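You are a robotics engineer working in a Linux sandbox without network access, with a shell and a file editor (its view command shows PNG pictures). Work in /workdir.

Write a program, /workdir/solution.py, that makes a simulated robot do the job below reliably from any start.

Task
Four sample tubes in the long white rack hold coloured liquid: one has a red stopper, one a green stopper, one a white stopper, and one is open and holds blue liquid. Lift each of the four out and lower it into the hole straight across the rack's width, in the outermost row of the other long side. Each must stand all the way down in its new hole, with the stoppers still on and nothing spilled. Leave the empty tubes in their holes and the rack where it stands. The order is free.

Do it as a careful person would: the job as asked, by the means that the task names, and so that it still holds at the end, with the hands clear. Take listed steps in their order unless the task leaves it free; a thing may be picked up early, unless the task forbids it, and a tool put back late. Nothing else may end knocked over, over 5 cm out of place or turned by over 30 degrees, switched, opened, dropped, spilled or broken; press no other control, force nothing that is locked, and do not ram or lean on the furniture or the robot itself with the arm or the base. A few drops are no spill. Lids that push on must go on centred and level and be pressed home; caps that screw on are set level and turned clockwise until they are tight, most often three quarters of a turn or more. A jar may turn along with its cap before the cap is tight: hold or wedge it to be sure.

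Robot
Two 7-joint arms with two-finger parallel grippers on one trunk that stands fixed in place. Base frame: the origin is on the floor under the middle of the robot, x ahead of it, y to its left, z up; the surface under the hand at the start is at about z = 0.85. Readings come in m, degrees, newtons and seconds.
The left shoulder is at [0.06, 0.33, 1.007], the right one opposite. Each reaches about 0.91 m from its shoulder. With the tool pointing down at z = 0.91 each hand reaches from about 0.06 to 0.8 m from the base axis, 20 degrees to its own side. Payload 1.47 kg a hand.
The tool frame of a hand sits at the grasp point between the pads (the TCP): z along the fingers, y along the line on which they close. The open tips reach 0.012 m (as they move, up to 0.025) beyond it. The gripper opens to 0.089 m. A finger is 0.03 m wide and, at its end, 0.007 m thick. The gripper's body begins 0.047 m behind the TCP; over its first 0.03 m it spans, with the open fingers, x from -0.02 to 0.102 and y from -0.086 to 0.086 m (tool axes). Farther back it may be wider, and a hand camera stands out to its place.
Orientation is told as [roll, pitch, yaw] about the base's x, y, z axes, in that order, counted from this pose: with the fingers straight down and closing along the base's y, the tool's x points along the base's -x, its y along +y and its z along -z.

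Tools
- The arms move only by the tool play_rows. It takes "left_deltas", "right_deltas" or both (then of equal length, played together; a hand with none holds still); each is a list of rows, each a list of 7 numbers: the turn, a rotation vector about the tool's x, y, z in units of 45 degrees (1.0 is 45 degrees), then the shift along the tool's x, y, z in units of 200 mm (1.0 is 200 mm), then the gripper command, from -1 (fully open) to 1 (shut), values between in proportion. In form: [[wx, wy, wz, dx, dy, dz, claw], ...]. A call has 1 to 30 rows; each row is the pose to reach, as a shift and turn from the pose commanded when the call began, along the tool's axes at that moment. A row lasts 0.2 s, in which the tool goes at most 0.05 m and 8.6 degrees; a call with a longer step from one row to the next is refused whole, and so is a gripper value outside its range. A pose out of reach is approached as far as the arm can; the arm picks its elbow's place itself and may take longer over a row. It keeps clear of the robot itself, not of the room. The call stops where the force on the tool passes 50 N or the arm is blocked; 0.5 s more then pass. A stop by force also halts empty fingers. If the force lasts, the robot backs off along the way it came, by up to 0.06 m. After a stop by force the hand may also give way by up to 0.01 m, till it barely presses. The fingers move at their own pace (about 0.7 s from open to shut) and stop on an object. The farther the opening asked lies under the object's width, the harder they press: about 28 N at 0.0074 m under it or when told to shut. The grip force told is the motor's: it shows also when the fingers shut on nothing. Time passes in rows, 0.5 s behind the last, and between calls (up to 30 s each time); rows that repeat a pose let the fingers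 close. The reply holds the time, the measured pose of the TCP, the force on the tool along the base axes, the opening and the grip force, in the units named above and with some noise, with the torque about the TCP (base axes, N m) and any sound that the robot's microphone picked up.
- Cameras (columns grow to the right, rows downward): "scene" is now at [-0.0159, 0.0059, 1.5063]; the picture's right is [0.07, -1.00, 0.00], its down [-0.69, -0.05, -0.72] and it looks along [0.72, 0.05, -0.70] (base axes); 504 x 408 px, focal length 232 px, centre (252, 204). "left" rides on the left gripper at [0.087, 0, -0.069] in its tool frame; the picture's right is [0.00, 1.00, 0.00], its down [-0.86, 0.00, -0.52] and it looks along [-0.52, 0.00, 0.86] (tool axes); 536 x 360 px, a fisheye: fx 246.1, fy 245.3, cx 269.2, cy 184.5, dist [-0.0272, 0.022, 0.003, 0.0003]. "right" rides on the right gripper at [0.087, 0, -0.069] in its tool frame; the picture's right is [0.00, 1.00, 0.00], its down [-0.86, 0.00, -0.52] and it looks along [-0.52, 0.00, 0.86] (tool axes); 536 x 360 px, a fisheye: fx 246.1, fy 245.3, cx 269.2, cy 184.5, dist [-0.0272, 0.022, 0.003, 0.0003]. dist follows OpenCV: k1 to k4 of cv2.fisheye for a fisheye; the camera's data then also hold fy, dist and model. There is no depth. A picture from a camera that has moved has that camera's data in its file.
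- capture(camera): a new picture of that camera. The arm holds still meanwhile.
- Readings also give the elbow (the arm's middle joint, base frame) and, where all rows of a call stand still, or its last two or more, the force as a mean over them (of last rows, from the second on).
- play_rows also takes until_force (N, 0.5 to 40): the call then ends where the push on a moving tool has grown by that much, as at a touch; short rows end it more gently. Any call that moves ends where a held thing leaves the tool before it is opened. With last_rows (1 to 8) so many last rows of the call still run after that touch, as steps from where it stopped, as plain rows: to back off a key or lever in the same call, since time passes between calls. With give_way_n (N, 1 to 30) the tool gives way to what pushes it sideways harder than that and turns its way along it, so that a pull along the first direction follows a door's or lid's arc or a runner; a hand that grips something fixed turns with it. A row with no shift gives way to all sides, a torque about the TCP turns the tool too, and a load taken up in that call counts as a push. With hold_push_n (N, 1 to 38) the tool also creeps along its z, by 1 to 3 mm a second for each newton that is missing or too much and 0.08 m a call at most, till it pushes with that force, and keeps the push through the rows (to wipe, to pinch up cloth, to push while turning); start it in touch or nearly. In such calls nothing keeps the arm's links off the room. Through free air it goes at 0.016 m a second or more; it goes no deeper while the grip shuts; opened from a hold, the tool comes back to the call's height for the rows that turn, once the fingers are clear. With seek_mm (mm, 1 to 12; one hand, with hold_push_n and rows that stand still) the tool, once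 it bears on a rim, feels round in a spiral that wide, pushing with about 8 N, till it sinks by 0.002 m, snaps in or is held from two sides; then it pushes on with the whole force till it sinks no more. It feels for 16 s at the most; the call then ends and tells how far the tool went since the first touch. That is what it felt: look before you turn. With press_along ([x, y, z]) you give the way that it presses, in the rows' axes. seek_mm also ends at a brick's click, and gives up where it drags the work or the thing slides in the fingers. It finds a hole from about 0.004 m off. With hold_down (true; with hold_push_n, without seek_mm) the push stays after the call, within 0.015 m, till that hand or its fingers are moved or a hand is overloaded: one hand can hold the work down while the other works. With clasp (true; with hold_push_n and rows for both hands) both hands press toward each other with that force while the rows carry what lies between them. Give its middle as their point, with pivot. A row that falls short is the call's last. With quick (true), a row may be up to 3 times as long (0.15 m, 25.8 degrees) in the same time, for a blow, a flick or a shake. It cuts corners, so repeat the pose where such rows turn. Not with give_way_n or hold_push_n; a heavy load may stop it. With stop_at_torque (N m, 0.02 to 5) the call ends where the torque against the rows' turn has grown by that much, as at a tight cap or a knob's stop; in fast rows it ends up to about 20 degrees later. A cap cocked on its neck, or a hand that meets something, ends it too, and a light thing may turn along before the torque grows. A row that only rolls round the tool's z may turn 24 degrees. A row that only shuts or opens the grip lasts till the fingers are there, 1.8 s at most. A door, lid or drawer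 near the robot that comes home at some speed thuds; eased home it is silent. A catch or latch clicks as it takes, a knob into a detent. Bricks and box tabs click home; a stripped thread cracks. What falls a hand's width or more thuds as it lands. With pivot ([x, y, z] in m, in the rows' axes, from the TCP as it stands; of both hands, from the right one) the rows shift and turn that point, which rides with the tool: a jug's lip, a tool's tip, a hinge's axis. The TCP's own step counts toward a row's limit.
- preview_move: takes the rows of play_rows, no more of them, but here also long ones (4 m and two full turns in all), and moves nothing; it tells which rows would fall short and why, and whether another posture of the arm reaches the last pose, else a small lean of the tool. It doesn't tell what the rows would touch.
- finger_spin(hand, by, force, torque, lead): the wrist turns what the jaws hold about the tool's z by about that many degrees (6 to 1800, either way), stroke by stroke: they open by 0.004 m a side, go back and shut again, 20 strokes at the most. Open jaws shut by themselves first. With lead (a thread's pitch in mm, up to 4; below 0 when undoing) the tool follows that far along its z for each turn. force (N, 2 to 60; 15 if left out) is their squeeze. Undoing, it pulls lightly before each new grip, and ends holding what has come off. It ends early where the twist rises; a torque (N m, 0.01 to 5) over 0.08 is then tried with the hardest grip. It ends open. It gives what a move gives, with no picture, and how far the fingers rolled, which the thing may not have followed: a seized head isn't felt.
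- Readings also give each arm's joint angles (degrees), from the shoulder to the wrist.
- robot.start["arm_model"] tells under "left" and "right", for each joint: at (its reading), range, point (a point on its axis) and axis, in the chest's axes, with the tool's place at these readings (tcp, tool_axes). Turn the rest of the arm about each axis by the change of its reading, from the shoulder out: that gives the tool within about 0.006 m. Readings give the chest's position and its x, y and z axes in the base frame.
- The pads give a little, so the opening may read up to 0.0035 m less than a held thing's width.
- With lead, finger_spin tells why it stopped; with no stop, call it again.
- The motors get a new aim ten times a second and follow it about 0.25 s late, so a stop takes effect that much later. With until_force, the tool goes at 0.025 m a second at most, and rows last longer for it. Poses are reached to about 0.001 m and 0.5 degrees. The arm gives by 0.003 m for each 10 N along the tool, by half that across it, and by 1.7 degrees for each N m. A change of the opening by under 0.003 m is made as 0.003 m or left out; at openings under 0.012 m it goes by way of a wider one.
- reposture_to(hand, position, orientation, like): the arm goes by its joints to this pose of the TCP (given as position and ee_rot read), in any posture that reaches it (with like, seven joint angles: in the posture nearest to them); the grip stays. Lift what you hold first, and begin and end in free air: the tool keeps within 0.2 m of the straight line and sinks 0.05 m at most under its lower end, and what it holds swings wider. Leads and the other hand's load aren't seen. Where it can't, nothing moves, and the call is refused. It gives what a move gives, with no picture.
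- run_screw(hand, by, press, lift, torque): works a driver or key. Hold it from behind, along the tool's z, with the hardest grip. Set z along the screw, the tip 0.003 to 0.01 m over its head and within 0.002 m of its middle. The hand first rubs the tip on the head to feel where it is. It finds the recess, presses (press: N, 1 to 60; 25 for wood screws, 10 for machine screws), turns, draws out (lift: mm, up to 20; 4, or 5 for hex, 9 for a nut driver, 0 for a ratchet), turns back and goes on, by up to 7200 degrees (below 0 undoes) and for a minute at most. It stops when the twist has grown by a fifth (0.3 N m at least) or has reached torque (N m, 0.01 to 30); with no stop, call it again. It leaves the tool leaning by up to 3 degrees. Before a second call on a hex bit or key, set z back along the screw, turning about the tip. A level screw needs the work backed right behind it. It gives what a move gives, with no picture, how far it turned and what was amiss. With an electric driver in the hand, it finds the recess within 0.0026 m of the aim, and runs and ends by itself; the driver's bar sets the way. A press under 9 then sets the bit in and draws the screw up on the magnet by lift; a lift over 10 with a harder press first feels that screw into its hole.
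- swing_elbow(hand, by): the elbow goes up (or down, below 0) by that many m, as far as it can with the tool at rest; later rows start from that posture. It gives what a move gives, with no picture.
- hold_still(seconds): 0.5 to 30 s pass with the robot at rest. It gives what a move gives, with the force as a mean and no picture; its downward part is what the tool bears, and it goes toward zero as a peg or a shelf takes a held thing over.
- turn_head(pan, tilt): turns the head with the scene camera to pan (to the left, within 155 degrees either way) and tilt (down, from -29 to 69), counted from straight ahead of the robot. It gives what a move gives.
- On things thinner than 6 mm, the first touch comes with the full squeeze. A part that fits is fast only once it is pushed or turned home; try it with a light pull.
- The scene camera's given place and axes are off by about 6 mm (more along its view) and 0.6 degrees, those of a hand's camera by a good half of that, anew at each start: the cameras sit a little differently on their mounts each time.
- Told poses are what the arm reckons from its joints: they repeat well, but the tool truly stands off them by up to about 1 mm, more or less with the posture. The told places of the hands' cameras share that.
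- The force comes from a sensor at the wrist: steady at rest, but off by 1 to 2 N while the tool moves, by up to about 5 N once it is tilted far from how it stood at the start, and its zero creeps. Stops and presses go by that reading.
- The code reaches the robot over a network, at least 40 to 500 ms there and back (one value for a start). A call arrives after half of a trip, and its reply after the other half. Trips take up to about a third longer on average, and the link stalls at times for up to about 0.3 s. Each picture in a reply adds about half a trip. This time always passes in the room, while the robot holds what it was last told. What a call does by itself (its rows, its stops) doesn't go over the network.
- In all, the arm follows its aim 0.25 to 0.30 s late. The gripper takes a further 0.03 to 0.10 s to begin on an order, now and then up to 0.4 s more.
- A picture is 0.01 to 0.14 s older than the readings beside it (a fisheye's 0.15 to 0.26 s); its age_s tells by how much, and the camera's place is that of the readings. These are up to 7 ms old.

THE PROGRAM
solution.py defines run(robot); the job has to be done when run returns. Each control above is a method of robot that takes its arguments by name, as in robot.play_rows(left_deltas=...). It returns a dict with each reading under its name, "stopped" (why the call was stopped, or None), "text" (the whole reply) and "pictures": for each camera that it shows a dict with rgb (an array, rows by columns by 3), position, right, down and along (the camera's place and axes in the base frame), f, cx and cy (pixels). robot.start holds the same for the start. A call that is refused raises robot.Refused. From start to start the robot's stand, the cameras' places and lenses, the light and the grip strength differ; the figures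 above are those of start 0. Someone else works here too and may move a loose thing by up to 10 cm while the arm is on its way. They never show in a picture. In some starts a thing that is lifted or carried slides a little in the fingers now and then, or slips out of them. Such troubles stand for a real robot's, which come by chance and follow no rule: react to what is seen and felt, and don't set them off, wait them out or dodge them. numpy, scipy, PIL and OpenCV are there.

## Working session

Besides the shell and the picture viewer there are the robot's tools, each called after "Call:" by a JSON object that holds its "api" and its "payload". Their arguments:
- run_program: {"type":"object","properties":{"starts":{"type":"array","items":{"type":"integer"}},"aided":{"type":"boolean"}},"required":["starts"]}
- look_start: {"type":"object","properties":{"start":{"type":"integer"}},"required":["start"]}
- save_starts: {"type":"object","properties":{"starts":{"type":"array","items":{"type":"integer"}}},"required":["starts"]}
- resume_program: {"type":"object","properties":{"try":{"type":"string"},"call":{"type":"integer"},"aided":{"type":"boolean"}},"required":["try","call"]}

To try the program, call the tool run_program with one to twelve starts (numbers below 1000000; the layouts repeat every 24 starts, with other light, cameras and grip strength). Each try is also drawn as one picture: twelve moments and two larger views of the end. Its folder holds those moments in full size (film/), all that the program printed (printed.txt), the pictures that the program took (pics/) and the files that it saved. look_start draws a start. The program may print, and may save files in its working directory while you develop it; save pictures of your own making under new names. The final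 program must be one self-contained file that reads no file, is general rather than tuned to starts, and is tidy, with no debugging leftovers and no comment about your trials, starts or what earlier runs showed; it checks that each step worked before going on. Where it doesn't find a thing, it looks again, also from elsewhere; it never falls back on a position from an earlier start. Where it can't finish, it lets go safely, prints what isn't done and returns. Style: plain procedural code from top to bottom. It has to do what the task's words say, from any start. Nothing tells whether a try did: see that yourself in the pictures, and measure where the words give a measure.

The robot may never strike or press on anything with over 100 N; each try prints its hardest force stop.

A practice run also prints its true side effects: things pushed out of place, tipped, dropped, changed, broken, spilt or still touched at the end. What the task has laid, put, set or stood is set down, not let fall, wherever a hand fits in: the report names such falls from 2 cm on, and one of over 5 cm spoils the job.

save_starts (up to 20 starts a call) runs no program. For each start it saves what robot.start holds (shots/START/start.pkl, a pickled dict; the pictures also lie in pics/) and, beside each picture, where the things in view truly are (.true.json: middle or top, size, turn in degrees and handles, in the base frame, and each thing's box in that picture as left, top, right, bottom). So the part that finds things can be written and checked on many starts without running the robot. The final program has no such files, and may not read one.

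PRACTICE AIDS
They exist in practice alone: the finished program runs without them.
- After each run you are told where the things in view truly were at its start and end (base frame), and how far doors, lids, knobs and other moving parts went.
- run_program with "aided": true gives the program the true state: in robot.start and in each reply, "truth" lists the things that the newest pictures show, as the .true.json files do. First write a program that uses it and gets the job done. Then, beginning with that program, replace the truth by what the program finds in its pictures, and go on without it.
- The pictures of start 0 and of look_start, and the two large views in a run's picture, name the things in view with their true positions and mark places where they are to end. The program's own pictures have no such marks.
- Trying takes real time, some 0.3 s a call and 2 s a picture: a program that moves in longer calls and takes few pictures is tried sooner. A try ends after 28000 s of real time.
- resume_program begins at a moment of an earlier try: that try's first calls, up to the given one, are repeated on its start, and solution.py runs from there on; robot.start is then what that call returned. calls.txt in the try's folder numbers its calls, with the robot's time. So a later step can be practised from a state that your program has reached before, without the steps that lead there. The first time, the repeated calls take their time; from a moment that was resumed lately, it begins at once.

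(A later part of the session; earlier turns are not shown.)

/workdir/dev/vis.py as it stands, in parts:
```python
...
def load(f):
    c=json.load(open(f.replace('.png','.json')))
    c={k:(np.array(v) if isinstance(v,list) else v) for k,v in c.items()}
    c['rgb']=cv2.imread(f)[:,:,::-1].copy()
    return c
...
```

View /workdir/view/a.png

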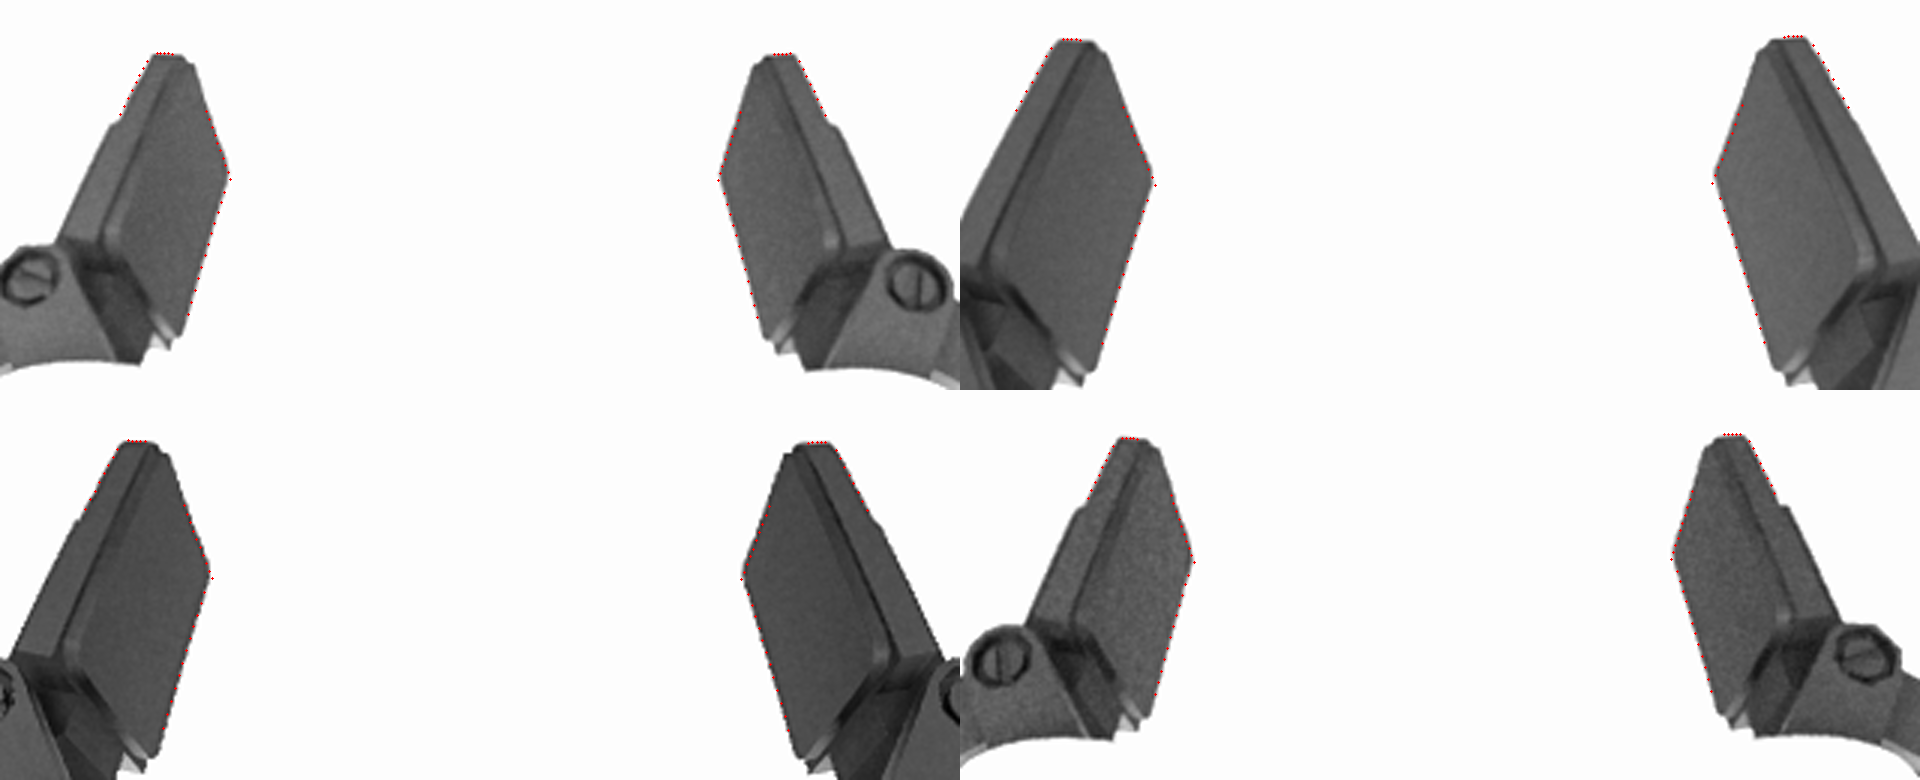

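```bash
cd /workdir; ls; ls dev runs; cat dev/base.py; cat dev/fit.py
```

```text
dev
pics
runs
shots
solution.py
start0
view
dev:
base.py
cal.py
fit.py
mont.py
summ.py
t1.py
t2.py
t3.py
vis.py

runs:
002_start1
004_start0
005_start0
006_start0
006_start1
006_start2
006_start3
006_start4
006_start5
007_start2
008_start10
008_start11
008_start12
008_start13
008_start6
008_start7
008_start8
008_start9
import numpy as np, pickle, time
from scipy.spatial.transform import Rotation as Rot
R0=np.diag([-1.,1.,-1.])
S={}
def rot(rpy): return Rot.from_euler('xyz',rpy,degrees=True).as_matrix()@R0
def pose(h): return np.array(S['r'][h+'_position']),rot(S['r'][h+'_ee_rot'])
def claw(w): return float(np.clip(1-2*w/0.089,-1,1))
def move(robot,h,p=None,R=None,w=None,step=0.04,hold=1,**kw):
    p0,Rc=S.get(h+'cmd',pose(h))
    if R is None: R=Rc
    p=p0 if p is None else np.array(p,float)
    if w is not None: S[h+'w']=w
    d=Rc.T@(p-p0); rv=Rot.from_matrix(Rc.T@R).as_rotvec(degrees=True)
    n=int(max(1,np.ceil(np.linalg.norm(d)/step),np.ceil(np.linalg.norm(rv)/8)))
    rows=[[*(rv*k/n/45),*(d*k/n/0.2),claw(S.get(h+'w',0.089))] for k in list(range(1,n+1))+[n]*hold]
    r=S['r']=robot.play_rows(**{h+'_deltas':[[float(x) for x in r] for r in rows]},**kw)
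    if r['stopped']:
        u=(p-p0)/max(np.linalg.norm(p-p0),1e-9)
        S[h+'cmd']=(p0+u*((pose(h)[0]-p0)@u),R)
    elif 'out of reach' in r['text']:
        print('REACH',[l for l in r['text'].split('\n') if 'out of reach' in l]); S[h+'cmd']=pose(h)
    else: S[h+'cmd']=(p,R)
    return r
LOG=[]; OUT=open('log.txt','w')
def snap(robot,cam,tag=''):
    r=robot.capture(camera=cam)
    LOG.append(dict(tag=tag,cam=cam,r={**S['r'],**r}))
    S['truth']=r.get('truth')
    return r['pictures'][cam]
def dump(): pickle.dump(LOG,open('log.pkl','wb'))
def show(tag,h,extra=''):
    r=S['r']
    snd=[l for l in r['text'].split('\n') if 'sound' in l or 'hear' in l]
    print(tag,r['t'],r[h+'_position'],r[h+'_ee_rot'],'F',r.get(h+'_mean force',r[h+'_force']),'w',r[h+'_width'],r[h+'_grasp_force'],extra,(r['stopped'] or '')[:110],*snd,file=OUT,flush=True)
import numpy as np, cv2, pickle, sys
from scipy.spatial.transform import Rotation as Rot
from scipy.optimize import least_squares
from scipy.ndimage import map_coordinates
PU,PV,RH=0.01522,0.02165,0.0069
def lens(c,q):
    r=np.hypot(q[...,0],q[...,1])+1e-12
    th=np.arctan2(r,q[...,2]); t2=th*th; k=c['dist']
    s=th*(1+t2*(k[0]+t2*(k[1]+t2*(k[2]+t2*k[3]))))/r
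    return np.stack([c['cx']+c['f']*q[...,0]*s,c['cy']+c['fy']*q[...,1]*s],-1)
def rays(c,uv):
    x=(uv[...,0]-c['cx'])/c['f']; y=(uv[...,1]-c['cy'])/c['fy']
    d=np.hypot(x,y)+1e-12; th=d.copy(); k=c['dist']
    for _ in range(8):
        t2=th*th; th=d/(1+t2*(k[0]+t2*(k[1]+t2*(k[2]+t2*k[3]))))
    return np.stack([x/d*np.sin(th),y/d*np.sin(th),np.cos(th)],-1)
def told(c):
    A=np.array([c['right'],c['down'],c['along']]).T
    U,_,V=np.linalg.svd(A); T=np.eye(4); T[:3,:3]=U@V; T[:3,3]=c['position']; return T
def se(v):
    T=np.eye(4); T[:3,:3]=Rot.from_rotvec(v[3:6]).as_matrix(); T[:3,3]=v[:3]; return T
def unse(T): return np.r_[T[:3,3],Rot.from_matrix(T[:3,:3]).as_rotvec()]
def proj(c,T,P): return lens(c,(P-T[:3,3])@T[:3,:3])
IJ=np.array([(i-1.5,j-7) for i in range(4) for j in range(15)])
ANG=np.arange(24)*np.pi/12
DIR=np.stack([np.cos(ANG),np.sin(ANG)],-1)
def edges(c,T,span):
    g=cv2.GaussianBlur(c['rgb'].astype(np.float32).mean(2),(0,0),0.5)
    s=np.arange(-span,span+1e-6,0.0001)
    H=IJ*[PV,PU]
    P=H[:,None,None,:]+DIR[None,:,None,:]*(RH+s)[None,None,:,None]
    P=np.concatenate([P,np.zeros_like(P[...,:1])],-1)
    uv=proj(c,T,P)
    v=map_coordinates(g,[uv[...,1],uv[...,0]],order=3,mode='nearest')
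    d=np.gradient(v,axis=-1)
    k=d[...,1:-1].argmax(-1)+1
    tk=lambda a,k:np.take_along_axis(a,k[...,None],-1)[...,0]
    a,b,e=tk(d,k-1),tk(d,k),tk(d,k+1)
    fr=np.clip((a-e)/(2*(a-2*b+e)-1e-9),-1,1)
    rr=RH+s[k]+fr*0.0001
    Q=H[:,None,:]+DIR[None]*rr[...,None]
    Q=np.concatenate([Q,np.zeros_like(Q[...,:1])],-1)
    p=proj(c,T,Q)
    tang=proj(c,T,Q+np.c_[-DIR[:,1],DIR[:,0],0*ANG]*1e-4)-p
    rad=proj(c,T,Q+np.c_[DIR,0*ANG]*1e-4)-p
    sc=np.abs(tang[...,0]*rad[...,1]-tang[...,1]*rad[...,0])/np.linalg.norm(tang,axis=-1)/1e-4
    st=b/1e-4/sc
    lum=np.percentile(v,80)
    ok=(b>a)&(b>e)&(st>0.025*lum)&(st<0.2*lum)&(v.min(-1)>0.45*lum)&(p[...,0]>3)&(p[...,0]<532)&(p[...,1]>3)&(p[...,1]<356)
    hi,ai=np.nonzero(ok)
    return dict(uv=p[ok],ray=rays(c,p[ok]),ij=IJ[hi],ang=ANG[ai],sc=sc[ok],st=st[ok]/lum)
def resid(e,T,nu,pu=PU,pv=PV):
    d=e['ray']@T[:3,:3].T
    X=T[:2,3]-d[:,:2]*(T[2,3]/d[:,2:])
    rr=np.linalg.norm(X-e['ij']*[pv,pu],axis=1)
    return (rr-RH-nu[0])*e['sc']-nu[1]*np.cos(2*e['ang'])
def pnp(c,T,spans=(0.003,0.002,0.0012,0.001),geom=False):
    for sp in spans:
        e=edges(c,T,sp)
        f=lambda x:resid(e,T@se(x[:6]),x[6:8],PU,PV+(x[8] if geom else 0))
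        r=least_squares(f,np.zeros(9 if geom else 8),loss='cauchy',f_scale=0.3,x_scale=[1e-3]*3+[5e-3]*3+[1e-3,1]+[1e-4]*geom)
        T=T@se(r.x[:6])
    return T,e,r
def ortho(c,T,x0=-0.06,x1=0.06,y0=-0.15,y1=0.15,res=0.001,z=0):
    X,Y=np.meshgrid(np.arange(x0,x1,res),np.arange(y0,y1,res),indexing='ij')
    uv=proj(c,T,np.stack([X,Y,np.full_like(X,z)],-1)).astype(np.float32)
    return cv2.remap(c['rgb'],uv[...,0],uv[...,1],cv2.INTER_LINEAR)
def template(res=0.001):
    X,Y=np.meshgrid(np.arange(-0.042,0.0421,res),np.arange(-0.116,0.1161,res),indexing='ij')
    d=np.min([np.hypot(X-i*PV,Y-j*PU) for i,j in IJ],0)
    return np.clip((d-RH)/res+.5,0,1).astype(np.float32)
TP=template()
def coarse(c,T):
    best=(-1,)
    for z in np.arange(-0.008,0.0081,0.002):
        g=ortho(c,T,z=z).astype(np.float32).mean(2)
        g=np.clip(g-cv2.GaussianBlur(g,(0,0),6),-15,15)
        m=cv2.matchTemplate(g,TP,cv2.TM_CCOEFF_NORMED)
        i,j=np.unravel_index(m.argmax(),m.shape)
        if m.max()>best[0]: best=(m.max(),-0.06+0.042+i*0.001,-0.15+0.116+j*0.001,z)
    return best
if __name__=='__main__':
    np.set_printoptions(precision=2,suppress=True,linewidth=200)
    for run in sys.argv[1:]:
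        L=pickle.load(open(run+'/log.pkl','rb'))
        y15=[t for t in L[0]['r']['truth'] if 'hole 15' in t['name']][0]['top'][1]
        W=se([0.464,y15+7*PU,0.947,0,0,0])
        for l in L:
            if l['tag'] not in ('survey','across0','across2'): continue
            c=l['r']['pictures'][l['cam']]
            T0=np.linalg.inv(W)@told(c)
            b=coarse(c,T0)
            T=se([-b[1],-b[2],-b[3],0,0,0])@T0
            T,e,r=pnp(c,T,geom=True)
            print(run[-6:],l['tag'][:7],'%.2f'%b[0],len(e['uv']),'mad %.2f'%np.median(abs(r.fun)),'off',unse(np.linalg.inv(T0)@T)*([1e3]*3+[57.3]*3),'r,c2,pv',r.x[6:]*[1e3,1,1e3])
```

```bash
cd /workdir; cat dev/cal.py; cat dev/t3.py; cat solution.py
```

```text
import sys; sys.path.insert(0,'dev')
from fit import *
import fit
fit.PV=0.02162
def calib(L,verbose=True):
    y15=[t for t in L[0]['r']['truth'] if 'hole 15' in t['name']][0]['top'][1]
    W=se([0.464,y15+7*PU,0.953,0,0,0])
    cs=[l['r']['pictures'][l['cam']] for l in L if l['tag']=='survey']
    c=cs[3]; T0=np.linalg.inv(W)@told(c); b=coarse(c,T0)
    T,e,r=pnp(c,se([-b[1],-b[2],-b[3],0,0,0])@T0)
    X=np.linalg.inv(T0)@T
    es=[]
    for c in cs:
        T0=np.linalg.inv(W)@told(c)@X
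        T,e,r=pnp(c,T0,spans=(0.004,0.003,0.002,0.0012,0.001)); es.append((e,r.x[6:8]))
    def f(x):
        Wi=np.linalg.inv(W@se([*x[:3],0,0,x[3]])); X=se(x[4:10]); out=[]
        for k,(c,(e,nu)) in enumerate(zip(cs,es)):
            p=x[10+6*k:16+6*k]
            r=resid(e,Wi@told(c)@se(p)@X,nu,PU,0.02162)
            out+=[np.sign(r)*np.sqrt(np.log1p((r/0.3)**2))*0.4,p/([0.0002]*3+[0.0006]*3)]
        return np.concatenate(out)
    x0=np.r_[0,0,0,0,unse(X),np.zeros(6*len(cs))]
    r=least_squares(f,x0,x_scale=1e-3)
    x=r.x; sd=np.sqrt(np.diag(np.linalg.inv(r.jac.T@r.jac)))
    if verbose: print('rack',x[:4]*[1e3,1e3,1e3,57.3],'cam',x[4:10]*([1e3]*3+[57.3]*3),'sd',sd[:7]*1e3,'pert',np.abs(x[10:].reshape(-1,6)).max(0)*([1e3]*3+[57.3]*3))
    return W@se([*x[:3],0,0,x[3]]),se(x[4:10])
if __name__=='__main__':
    np.set_printoptions(precision=2,suppress=True,linewidth=200)
    for run in sys.argv[1:]:
        L=pickle.load(open(run+'/log.pkl','rb'))
        pickle.dump(calib(L),open(run+'/cal.pkl','wb'))
import sys,glob; sys.path.insert(0,'dev')
from fit import *
np.set_printoptions(precision=2,suppress=True,linewidth=200)
ALONG=np.array([-0.5174,0,0.8557]); 
NOM=np.eye(4); NOM[:3,:3]=np.array([[0,1,0],np.cross(ALONG,[0,1,0]),ALONG]).T; NOM[:3,3]=[0.0866,0,-0.0687]
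def tool(r,h):
    T=np.eye(4); T[:3,:3]=Rot.from_euler('xyz',r[h+'_ee_rot'],degrees=True).as_matrix()@np.diag([-1,1,-1]); T[:3,3]=r[h+'_position']; return T
def outline(sh,w):
    a,t,zt,zp,b=sh; P=[];D=[]
    for s in (-1,1):
        for p0,p1,d,n in [((a,t,zt-0.002),(a,t,zt-0.014),(0,1,0),8),((a,0.0025,zt),(a,t-0.001,zt),(0,0,1),5),((0.009,0,zp),(-0.009,0,zp),(0,-1,0),10),((-b,0,zp-0.004),(-b,0,zp-0.03),(0,-1,0),12)]:
            P.append((np.linspace(p0,p1,n)+[0,w/2,0])*[1,s,1]); D.append(np.tile(np.array(d)*[1,s,1],(n,1)))
    return np.vstack(P),np.vstack(D)
def find(g,uv,n,reach):
    s=np.arange(-reach,reach+.01,0.2); q=uv[:,None]+n[:,None]*s[:,None]
    v=map_coordinates(g,[q[...,1],q[...,0]],order=3); d=np.gradient(v,axis=1); k=d[:,1:-1].argmax(1)+1; i=np.arange(len(k))
    a,b,e=d[i,k-1],d[i,k],d[i,k+1]
    return uv+n*(s[k]+0.2*np.clip((a-e)/(2*(a-2*b+e)-1e-9),-1,1))[:,None]
D=[]
for run in sorted(glob.glob('runs/00[68]_start*')):
    L=pickle.load(open(run+'/log.pkl','rb')); W,X=pickle.load(open(run+'/cal.pkl','rb'))
    ls=[l for l in L if l['tag']=='survey']; h=ls[0]['cam']; c=ls[0]['r']['pictures'][h]
    M0=np.linalg.inv(tool(L[0]['r'],h))@told(L[0]['r']['pictures'][h])
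    g=np.max([l['r']['pictures'][h]['rgb'].astype(np.float32).mean(2) for l in ls],0)
    D.append((c,np.minimum(g,110),NOM@X,ls[0]['r'][h+'_width'],run,M0))
print(np.mean([d[5] for d in D],0).round(5).tolist(),[d[3] for d in D])
x=np.r_[0.015,0.007,0.010,0.011,0.0125,np.zeros(3*len(D))]
def cam(x,k): return se([*x[5+3*k:8+3*k],0,0,0])@D[k][2]
for reach in (7,5,3,2,1.5):
    E=[]
    for k,(c,g,M,w,_,_) in enumerate(D):
        P,Dr=outline(x[:5],0.0887); uv=proj(c,cam(x,k),P); t=np.gradient(uv,axis=0)
        n=proj(c,cam(x,k),P+Dr*1e-4)-uv; n/=np.linalg.norm(n,axis=1)[:,None]
        E.append((find(g,uv,n,reach),n))
    def f(x): return np.concatenate([((proj(D[k][0],cam(x,k),outline(x[:5],0.0887)[0])-E[k][0])*E[k][1]).sum(1) for k in range(len(D))]+[x[5:]/0.004])
    r=least_squares(f,x,loss='soft_l1',f_scale=0.3,x_scale=1e-3); x=r.x
    print(reach,x[:5]*1e3,np.median(abs(r.fun)))
print(x[5:].reshape(-1,3)*1e3, x[5:].reshape(-1,3).mean(0)*1e3)
ims=[]
for k in (0,1,3,12):
    c,g=D[k][:2]; im=cv2.resize((g[210:340,110:430]*2.3).astype(np.uint8),None,fx=3,fy=3,interpolation=cv2.INTER_CUBIC); im=cv2.cvtColor(im,cv2.COLOR_GRAY2BGR)
    for u,v in proj(c,cam(x,k),outline(x[:5],0.0887)[0]): cv2.circle(im,(int((u-110+.5)*3),int((v-210+.5)*3)),1,(0,0,255),-1)
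    ims.append(im)
cv2.imwrite('view/a.png',np.vstack([np.hstack(ims[:2]),np.hstack(ims[2:])]))
import numpy as np, pickle, time
from scipy.spatial.transform import Rotation as Rot
R0=np.diag([-1.,1.,-1.])
S={}
def rot(rpy): return Rot.from_euler('xyz',rpy,degrees=True).as_matrix()@R0
def pose(h): return np.array(S['r'][h+'_position']),rot(S['r'][h+'_ee_rot'])
def claw(w): return float(np.clip(1-2*w/0.089,-1,1))
def move(robot,h,p=None,R=None,w=None,step=0.04,hold=1,**kw):
    p0,Rc=S.get(h+'cmd',pose(h))
    if R is None: R=Rc
    p=p0 if p is None else np.array(p,float)
    if w is not None: S[h+'w']=w
    d=Rc.T@(p-p0); rv=Rot.from_matrix(Rc.T@R).as_rotvec(degrees=True)
    n=int(max(1,np.ceil(np.linalg.norm(d)/step),np.ceil(np.linalg.norm(rv)/8)))
    rows=[[*(rv*k/n/45),*(d*k/n/0.2),claw(S.get(h+'w',0.089))] for k in list(range(1,n+1))+[n]*hold]
    r=S['r']=robot.play_rows(**{h+'_deltas':[[float(x) for x in r] for r in rows]},**kw)
    if r['stopped']:
        u=(p-p0)/max(np.linalg.norm(p-p0),1e-9)
        S[h+'cmd']=(p0+u*((pose(h)[0]-p0)@u),R)
    elif 'out of reach' in r['text']:
        print('REACH',[l for l in r['text'].split('\n') if 'out of reach' in l]); S[h+'cmd']=pose(h)
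    else: S[h+'cmd']=(p,R)
    return r
LOG=[]; OUT=open('log.txt','w')
def snap(robot,cam,tag=''):
    r=robot.capture(camera=cam)
    LOG.append(dict(tag=tag,cam=cam,r={**S['r'],**r}))
    S['truth']=r.get('truth')
    return r['pictures'][cam]
def dump(): pickle.dump(LOG,open('log.pkl','wb'))
def show(tag,h,extra=''):
    r=S['r']
    snd=[l for l in r['text'].split('\n') if 'sound' in l or 'hear' in l]
    print(tag,r['t'],r[h+'_position'],r[h+'_ee_rot'],'F',r.get(h+'_mean force',r[h+'_force']),'w',r[h+'_width'],r[h+'_grasp_force'],extra,(r['stopped'] or '')[:110],*snd,file=OUT,flush=True)
def things(name,tr=None): return [t for t in (tr or S['r']['truth']) if t['name']==name]
def near(h):
    p=pose(h)[0]
    return min(things('sample tube'),key=lambda t:np.linalg.norm(np.array(t['centre'])[:2]-p[:2]))
def rel(h): return np.array(near(h)['centre'])-pose(h)[0]
def held(h): return 'REL %s tilt %s'%(np.round(rel(h)*1000,1),near(h)['tilt'])
def run(robot):
    S['r']=robot.start
    for c in ('left','right','scene'): LOG.append(dict(tag='start',cam=c,r=robot.start))
    ys=sorted(set(t['centre'][1] for t in things('sample tube')))
    yc=ys[0]+0.107
    h,o,s=('left','right',1) if ys[0]>-0.08 else ('right','left',-1)
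    move(robot,o,[0.33,-s*0.36,1.2],rot([0,0,0]))
    for p,e in [([0.43,yc,1.10],[0,0,0]),([0.44,yc-0.03*s,1.05],[0,0,45*s]),([0.44,yc+0.02*s,1.05],[0,0,-20*s]),([0.46,yc,1.05],[0,-25,0]),([0.43,yc-0.04,1.04],[0,0,0])]:
        move(robot,h,p,rot(e),hold=2); show('view',h)
        snap(robot,h,'survey')
    def check(tag,r0):
        show(tag,h,held(h))
        if np.linalg.norm(rel(h)-r0)>0.002:
            print('SLIDE',tag,held(h),S['r'][h+'_width'],S['r']['stopped']); snap(robot,h,'slide'); r0[:]=rel(h)
        return S['r'][h+'_width']>0.008
    try:
      for k in range(4):
        ts=sorted([t['centre'] for t in things('sample tube',S['truth']) if t['centre'][0]>0.46],key=lambda c:c[1])
        x,y,_=ts[0]
        zg=0.994 if k==0 else 0.985
        move(robot,h,[x,y,1.05],rot([0,0,0]),0.026)
        move(robot,h,[x,y,zg],step=0.01,until_force=5); show('%d down'%k,h,held(h))
        move(robot,h,w=0,hold=2); show('%d grip'%k,h,held(h)); r0=rel(h)
        snap(robot,h,'grip%d'%k)
        for dz in (0.03,0.06,0.085):
            move(robot,h,[x,y,zg+dz],step=0.008)
            if not check('%d up'%k,r0): return
        x-=0.0649; y-=0.0003
        move(robot,h,[x,y,zg+0.085],step=0.01)
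        if not check('%d across'%k,r0): return
        snap(robot,h,'across%d'%k)
        for dx,dy in [(0,0),(-1,-1),(-1,0),(0,-1),(1,0),(0,1),(1,1),None]:
            zf=0.887+0.05-r0[2]
            move(robot,h,[x+dx/1e3,y+dy/1e3,zf+0.068],step=0.006)
            r=move(robot,h,[x+dx/1e3,y+dy/1e3,zf+0.056],step=0.001,until_force=2)
            if not check('%d try'%k,r0): return
            if not r['stopped']: break
            print('catch',k,dx,dy)
        r=move(robot,h,[x+dx/1e3,y+dy/1e3,zf-0.003],step=0.005,until_force=4); check('%d in'%k,r0)
        if r['stopped'] and pose(h)[0][2]>zf+0.01: return
        move(robot,h,w=0.026,hold=2); show('%d open'%k,h,held(h))
        move(robot,h,[x,y,1.05],step=0.015)
        snap(robot,h,'done%d'%k)
    finally: dump()
```

```bash
cd /workdir; cat dev/mont.py; ls runs/008_start6 runs/008_start6/pics; python3 - <<'E'
import pickle,cv2,numpy as np
L=pickle.load(open('runs/008_start6/log.pkl','rb'))
print([l['tag'] for l in L])
ims=[l['r']['pictures'][l['cam']]['rgb'][...,::-1] for l in L if l['tag'] in('survey','grip1','across1','done1','across0')]
ims=ims[:9]
cv2.imwrite('view/a.png',np.vstack([np.hstack(ims[i:i+3]) for i in (0,3,6)]))
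E
```

```text
import cv2,numpy as np,sys
def mont(files,cols,out,scale=1):
    ims=[cv2.imread(f) for f in files]
    h=max(i.shape[0] for i in ims); w=max(i.shape[1] for i in ims)
    rows=(len(ims)+cols-1)//cols
    M=np.zeros((rows*h,cols*w,3),np.uint8)
    for k,i in enumerate(ims):
        M[k//cols*h:k//cols*h+i.shape[0],k%cols*w:k%cols*w+i.shape[1]]=i
    if scale!=1: M=cv2.resize(M,None,fx=scale,fy=scale,interpolation=cv2.INTER_CUBIC)
    cv2.imwrite(out,M)
if __name__=='__main__':
    mont(sys.argv[4:],int(sys.argv[1]),sys.argv[3],float(sys.argv[2]))
runs/008_start6:
cal.pkl
calls.txt
film
film.png
log.pkl
log.txt
pics
printed.txt
solution.py

runs/008_start6/pics:
000_left.json
000_left.png
000_right.json
000_right.png
000_scene.json
000_scene.png
003_left.json
003_left.png
006_left.json
006_left.png
008_left.json
008_left.png
011_left.json
011_left.png
013_left.json
013_left.png
018_left.json
018_left.png
024_left.json
024_left.png
032_left.json
032_left.png
038_left.json
038_left.png
044_left.json
044_left.png
052_left.json
052_left.png
058_left.json
058_left.png
064_left.json
064_left.png
077_left.json
077_left.png
082_left.json
082_left.png
088_left.json
088_left.png
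096_left.json
096_left.png
['start', 'start', 'start', 'survey', 'survey', 'survey', 'survey', 'survey', 'grip0', 'across0', 'done0', 'grip1', 'across1', 'done1', 'grip2', 'across2', 'done2', 'grip3', 'across3', 'done3']
```

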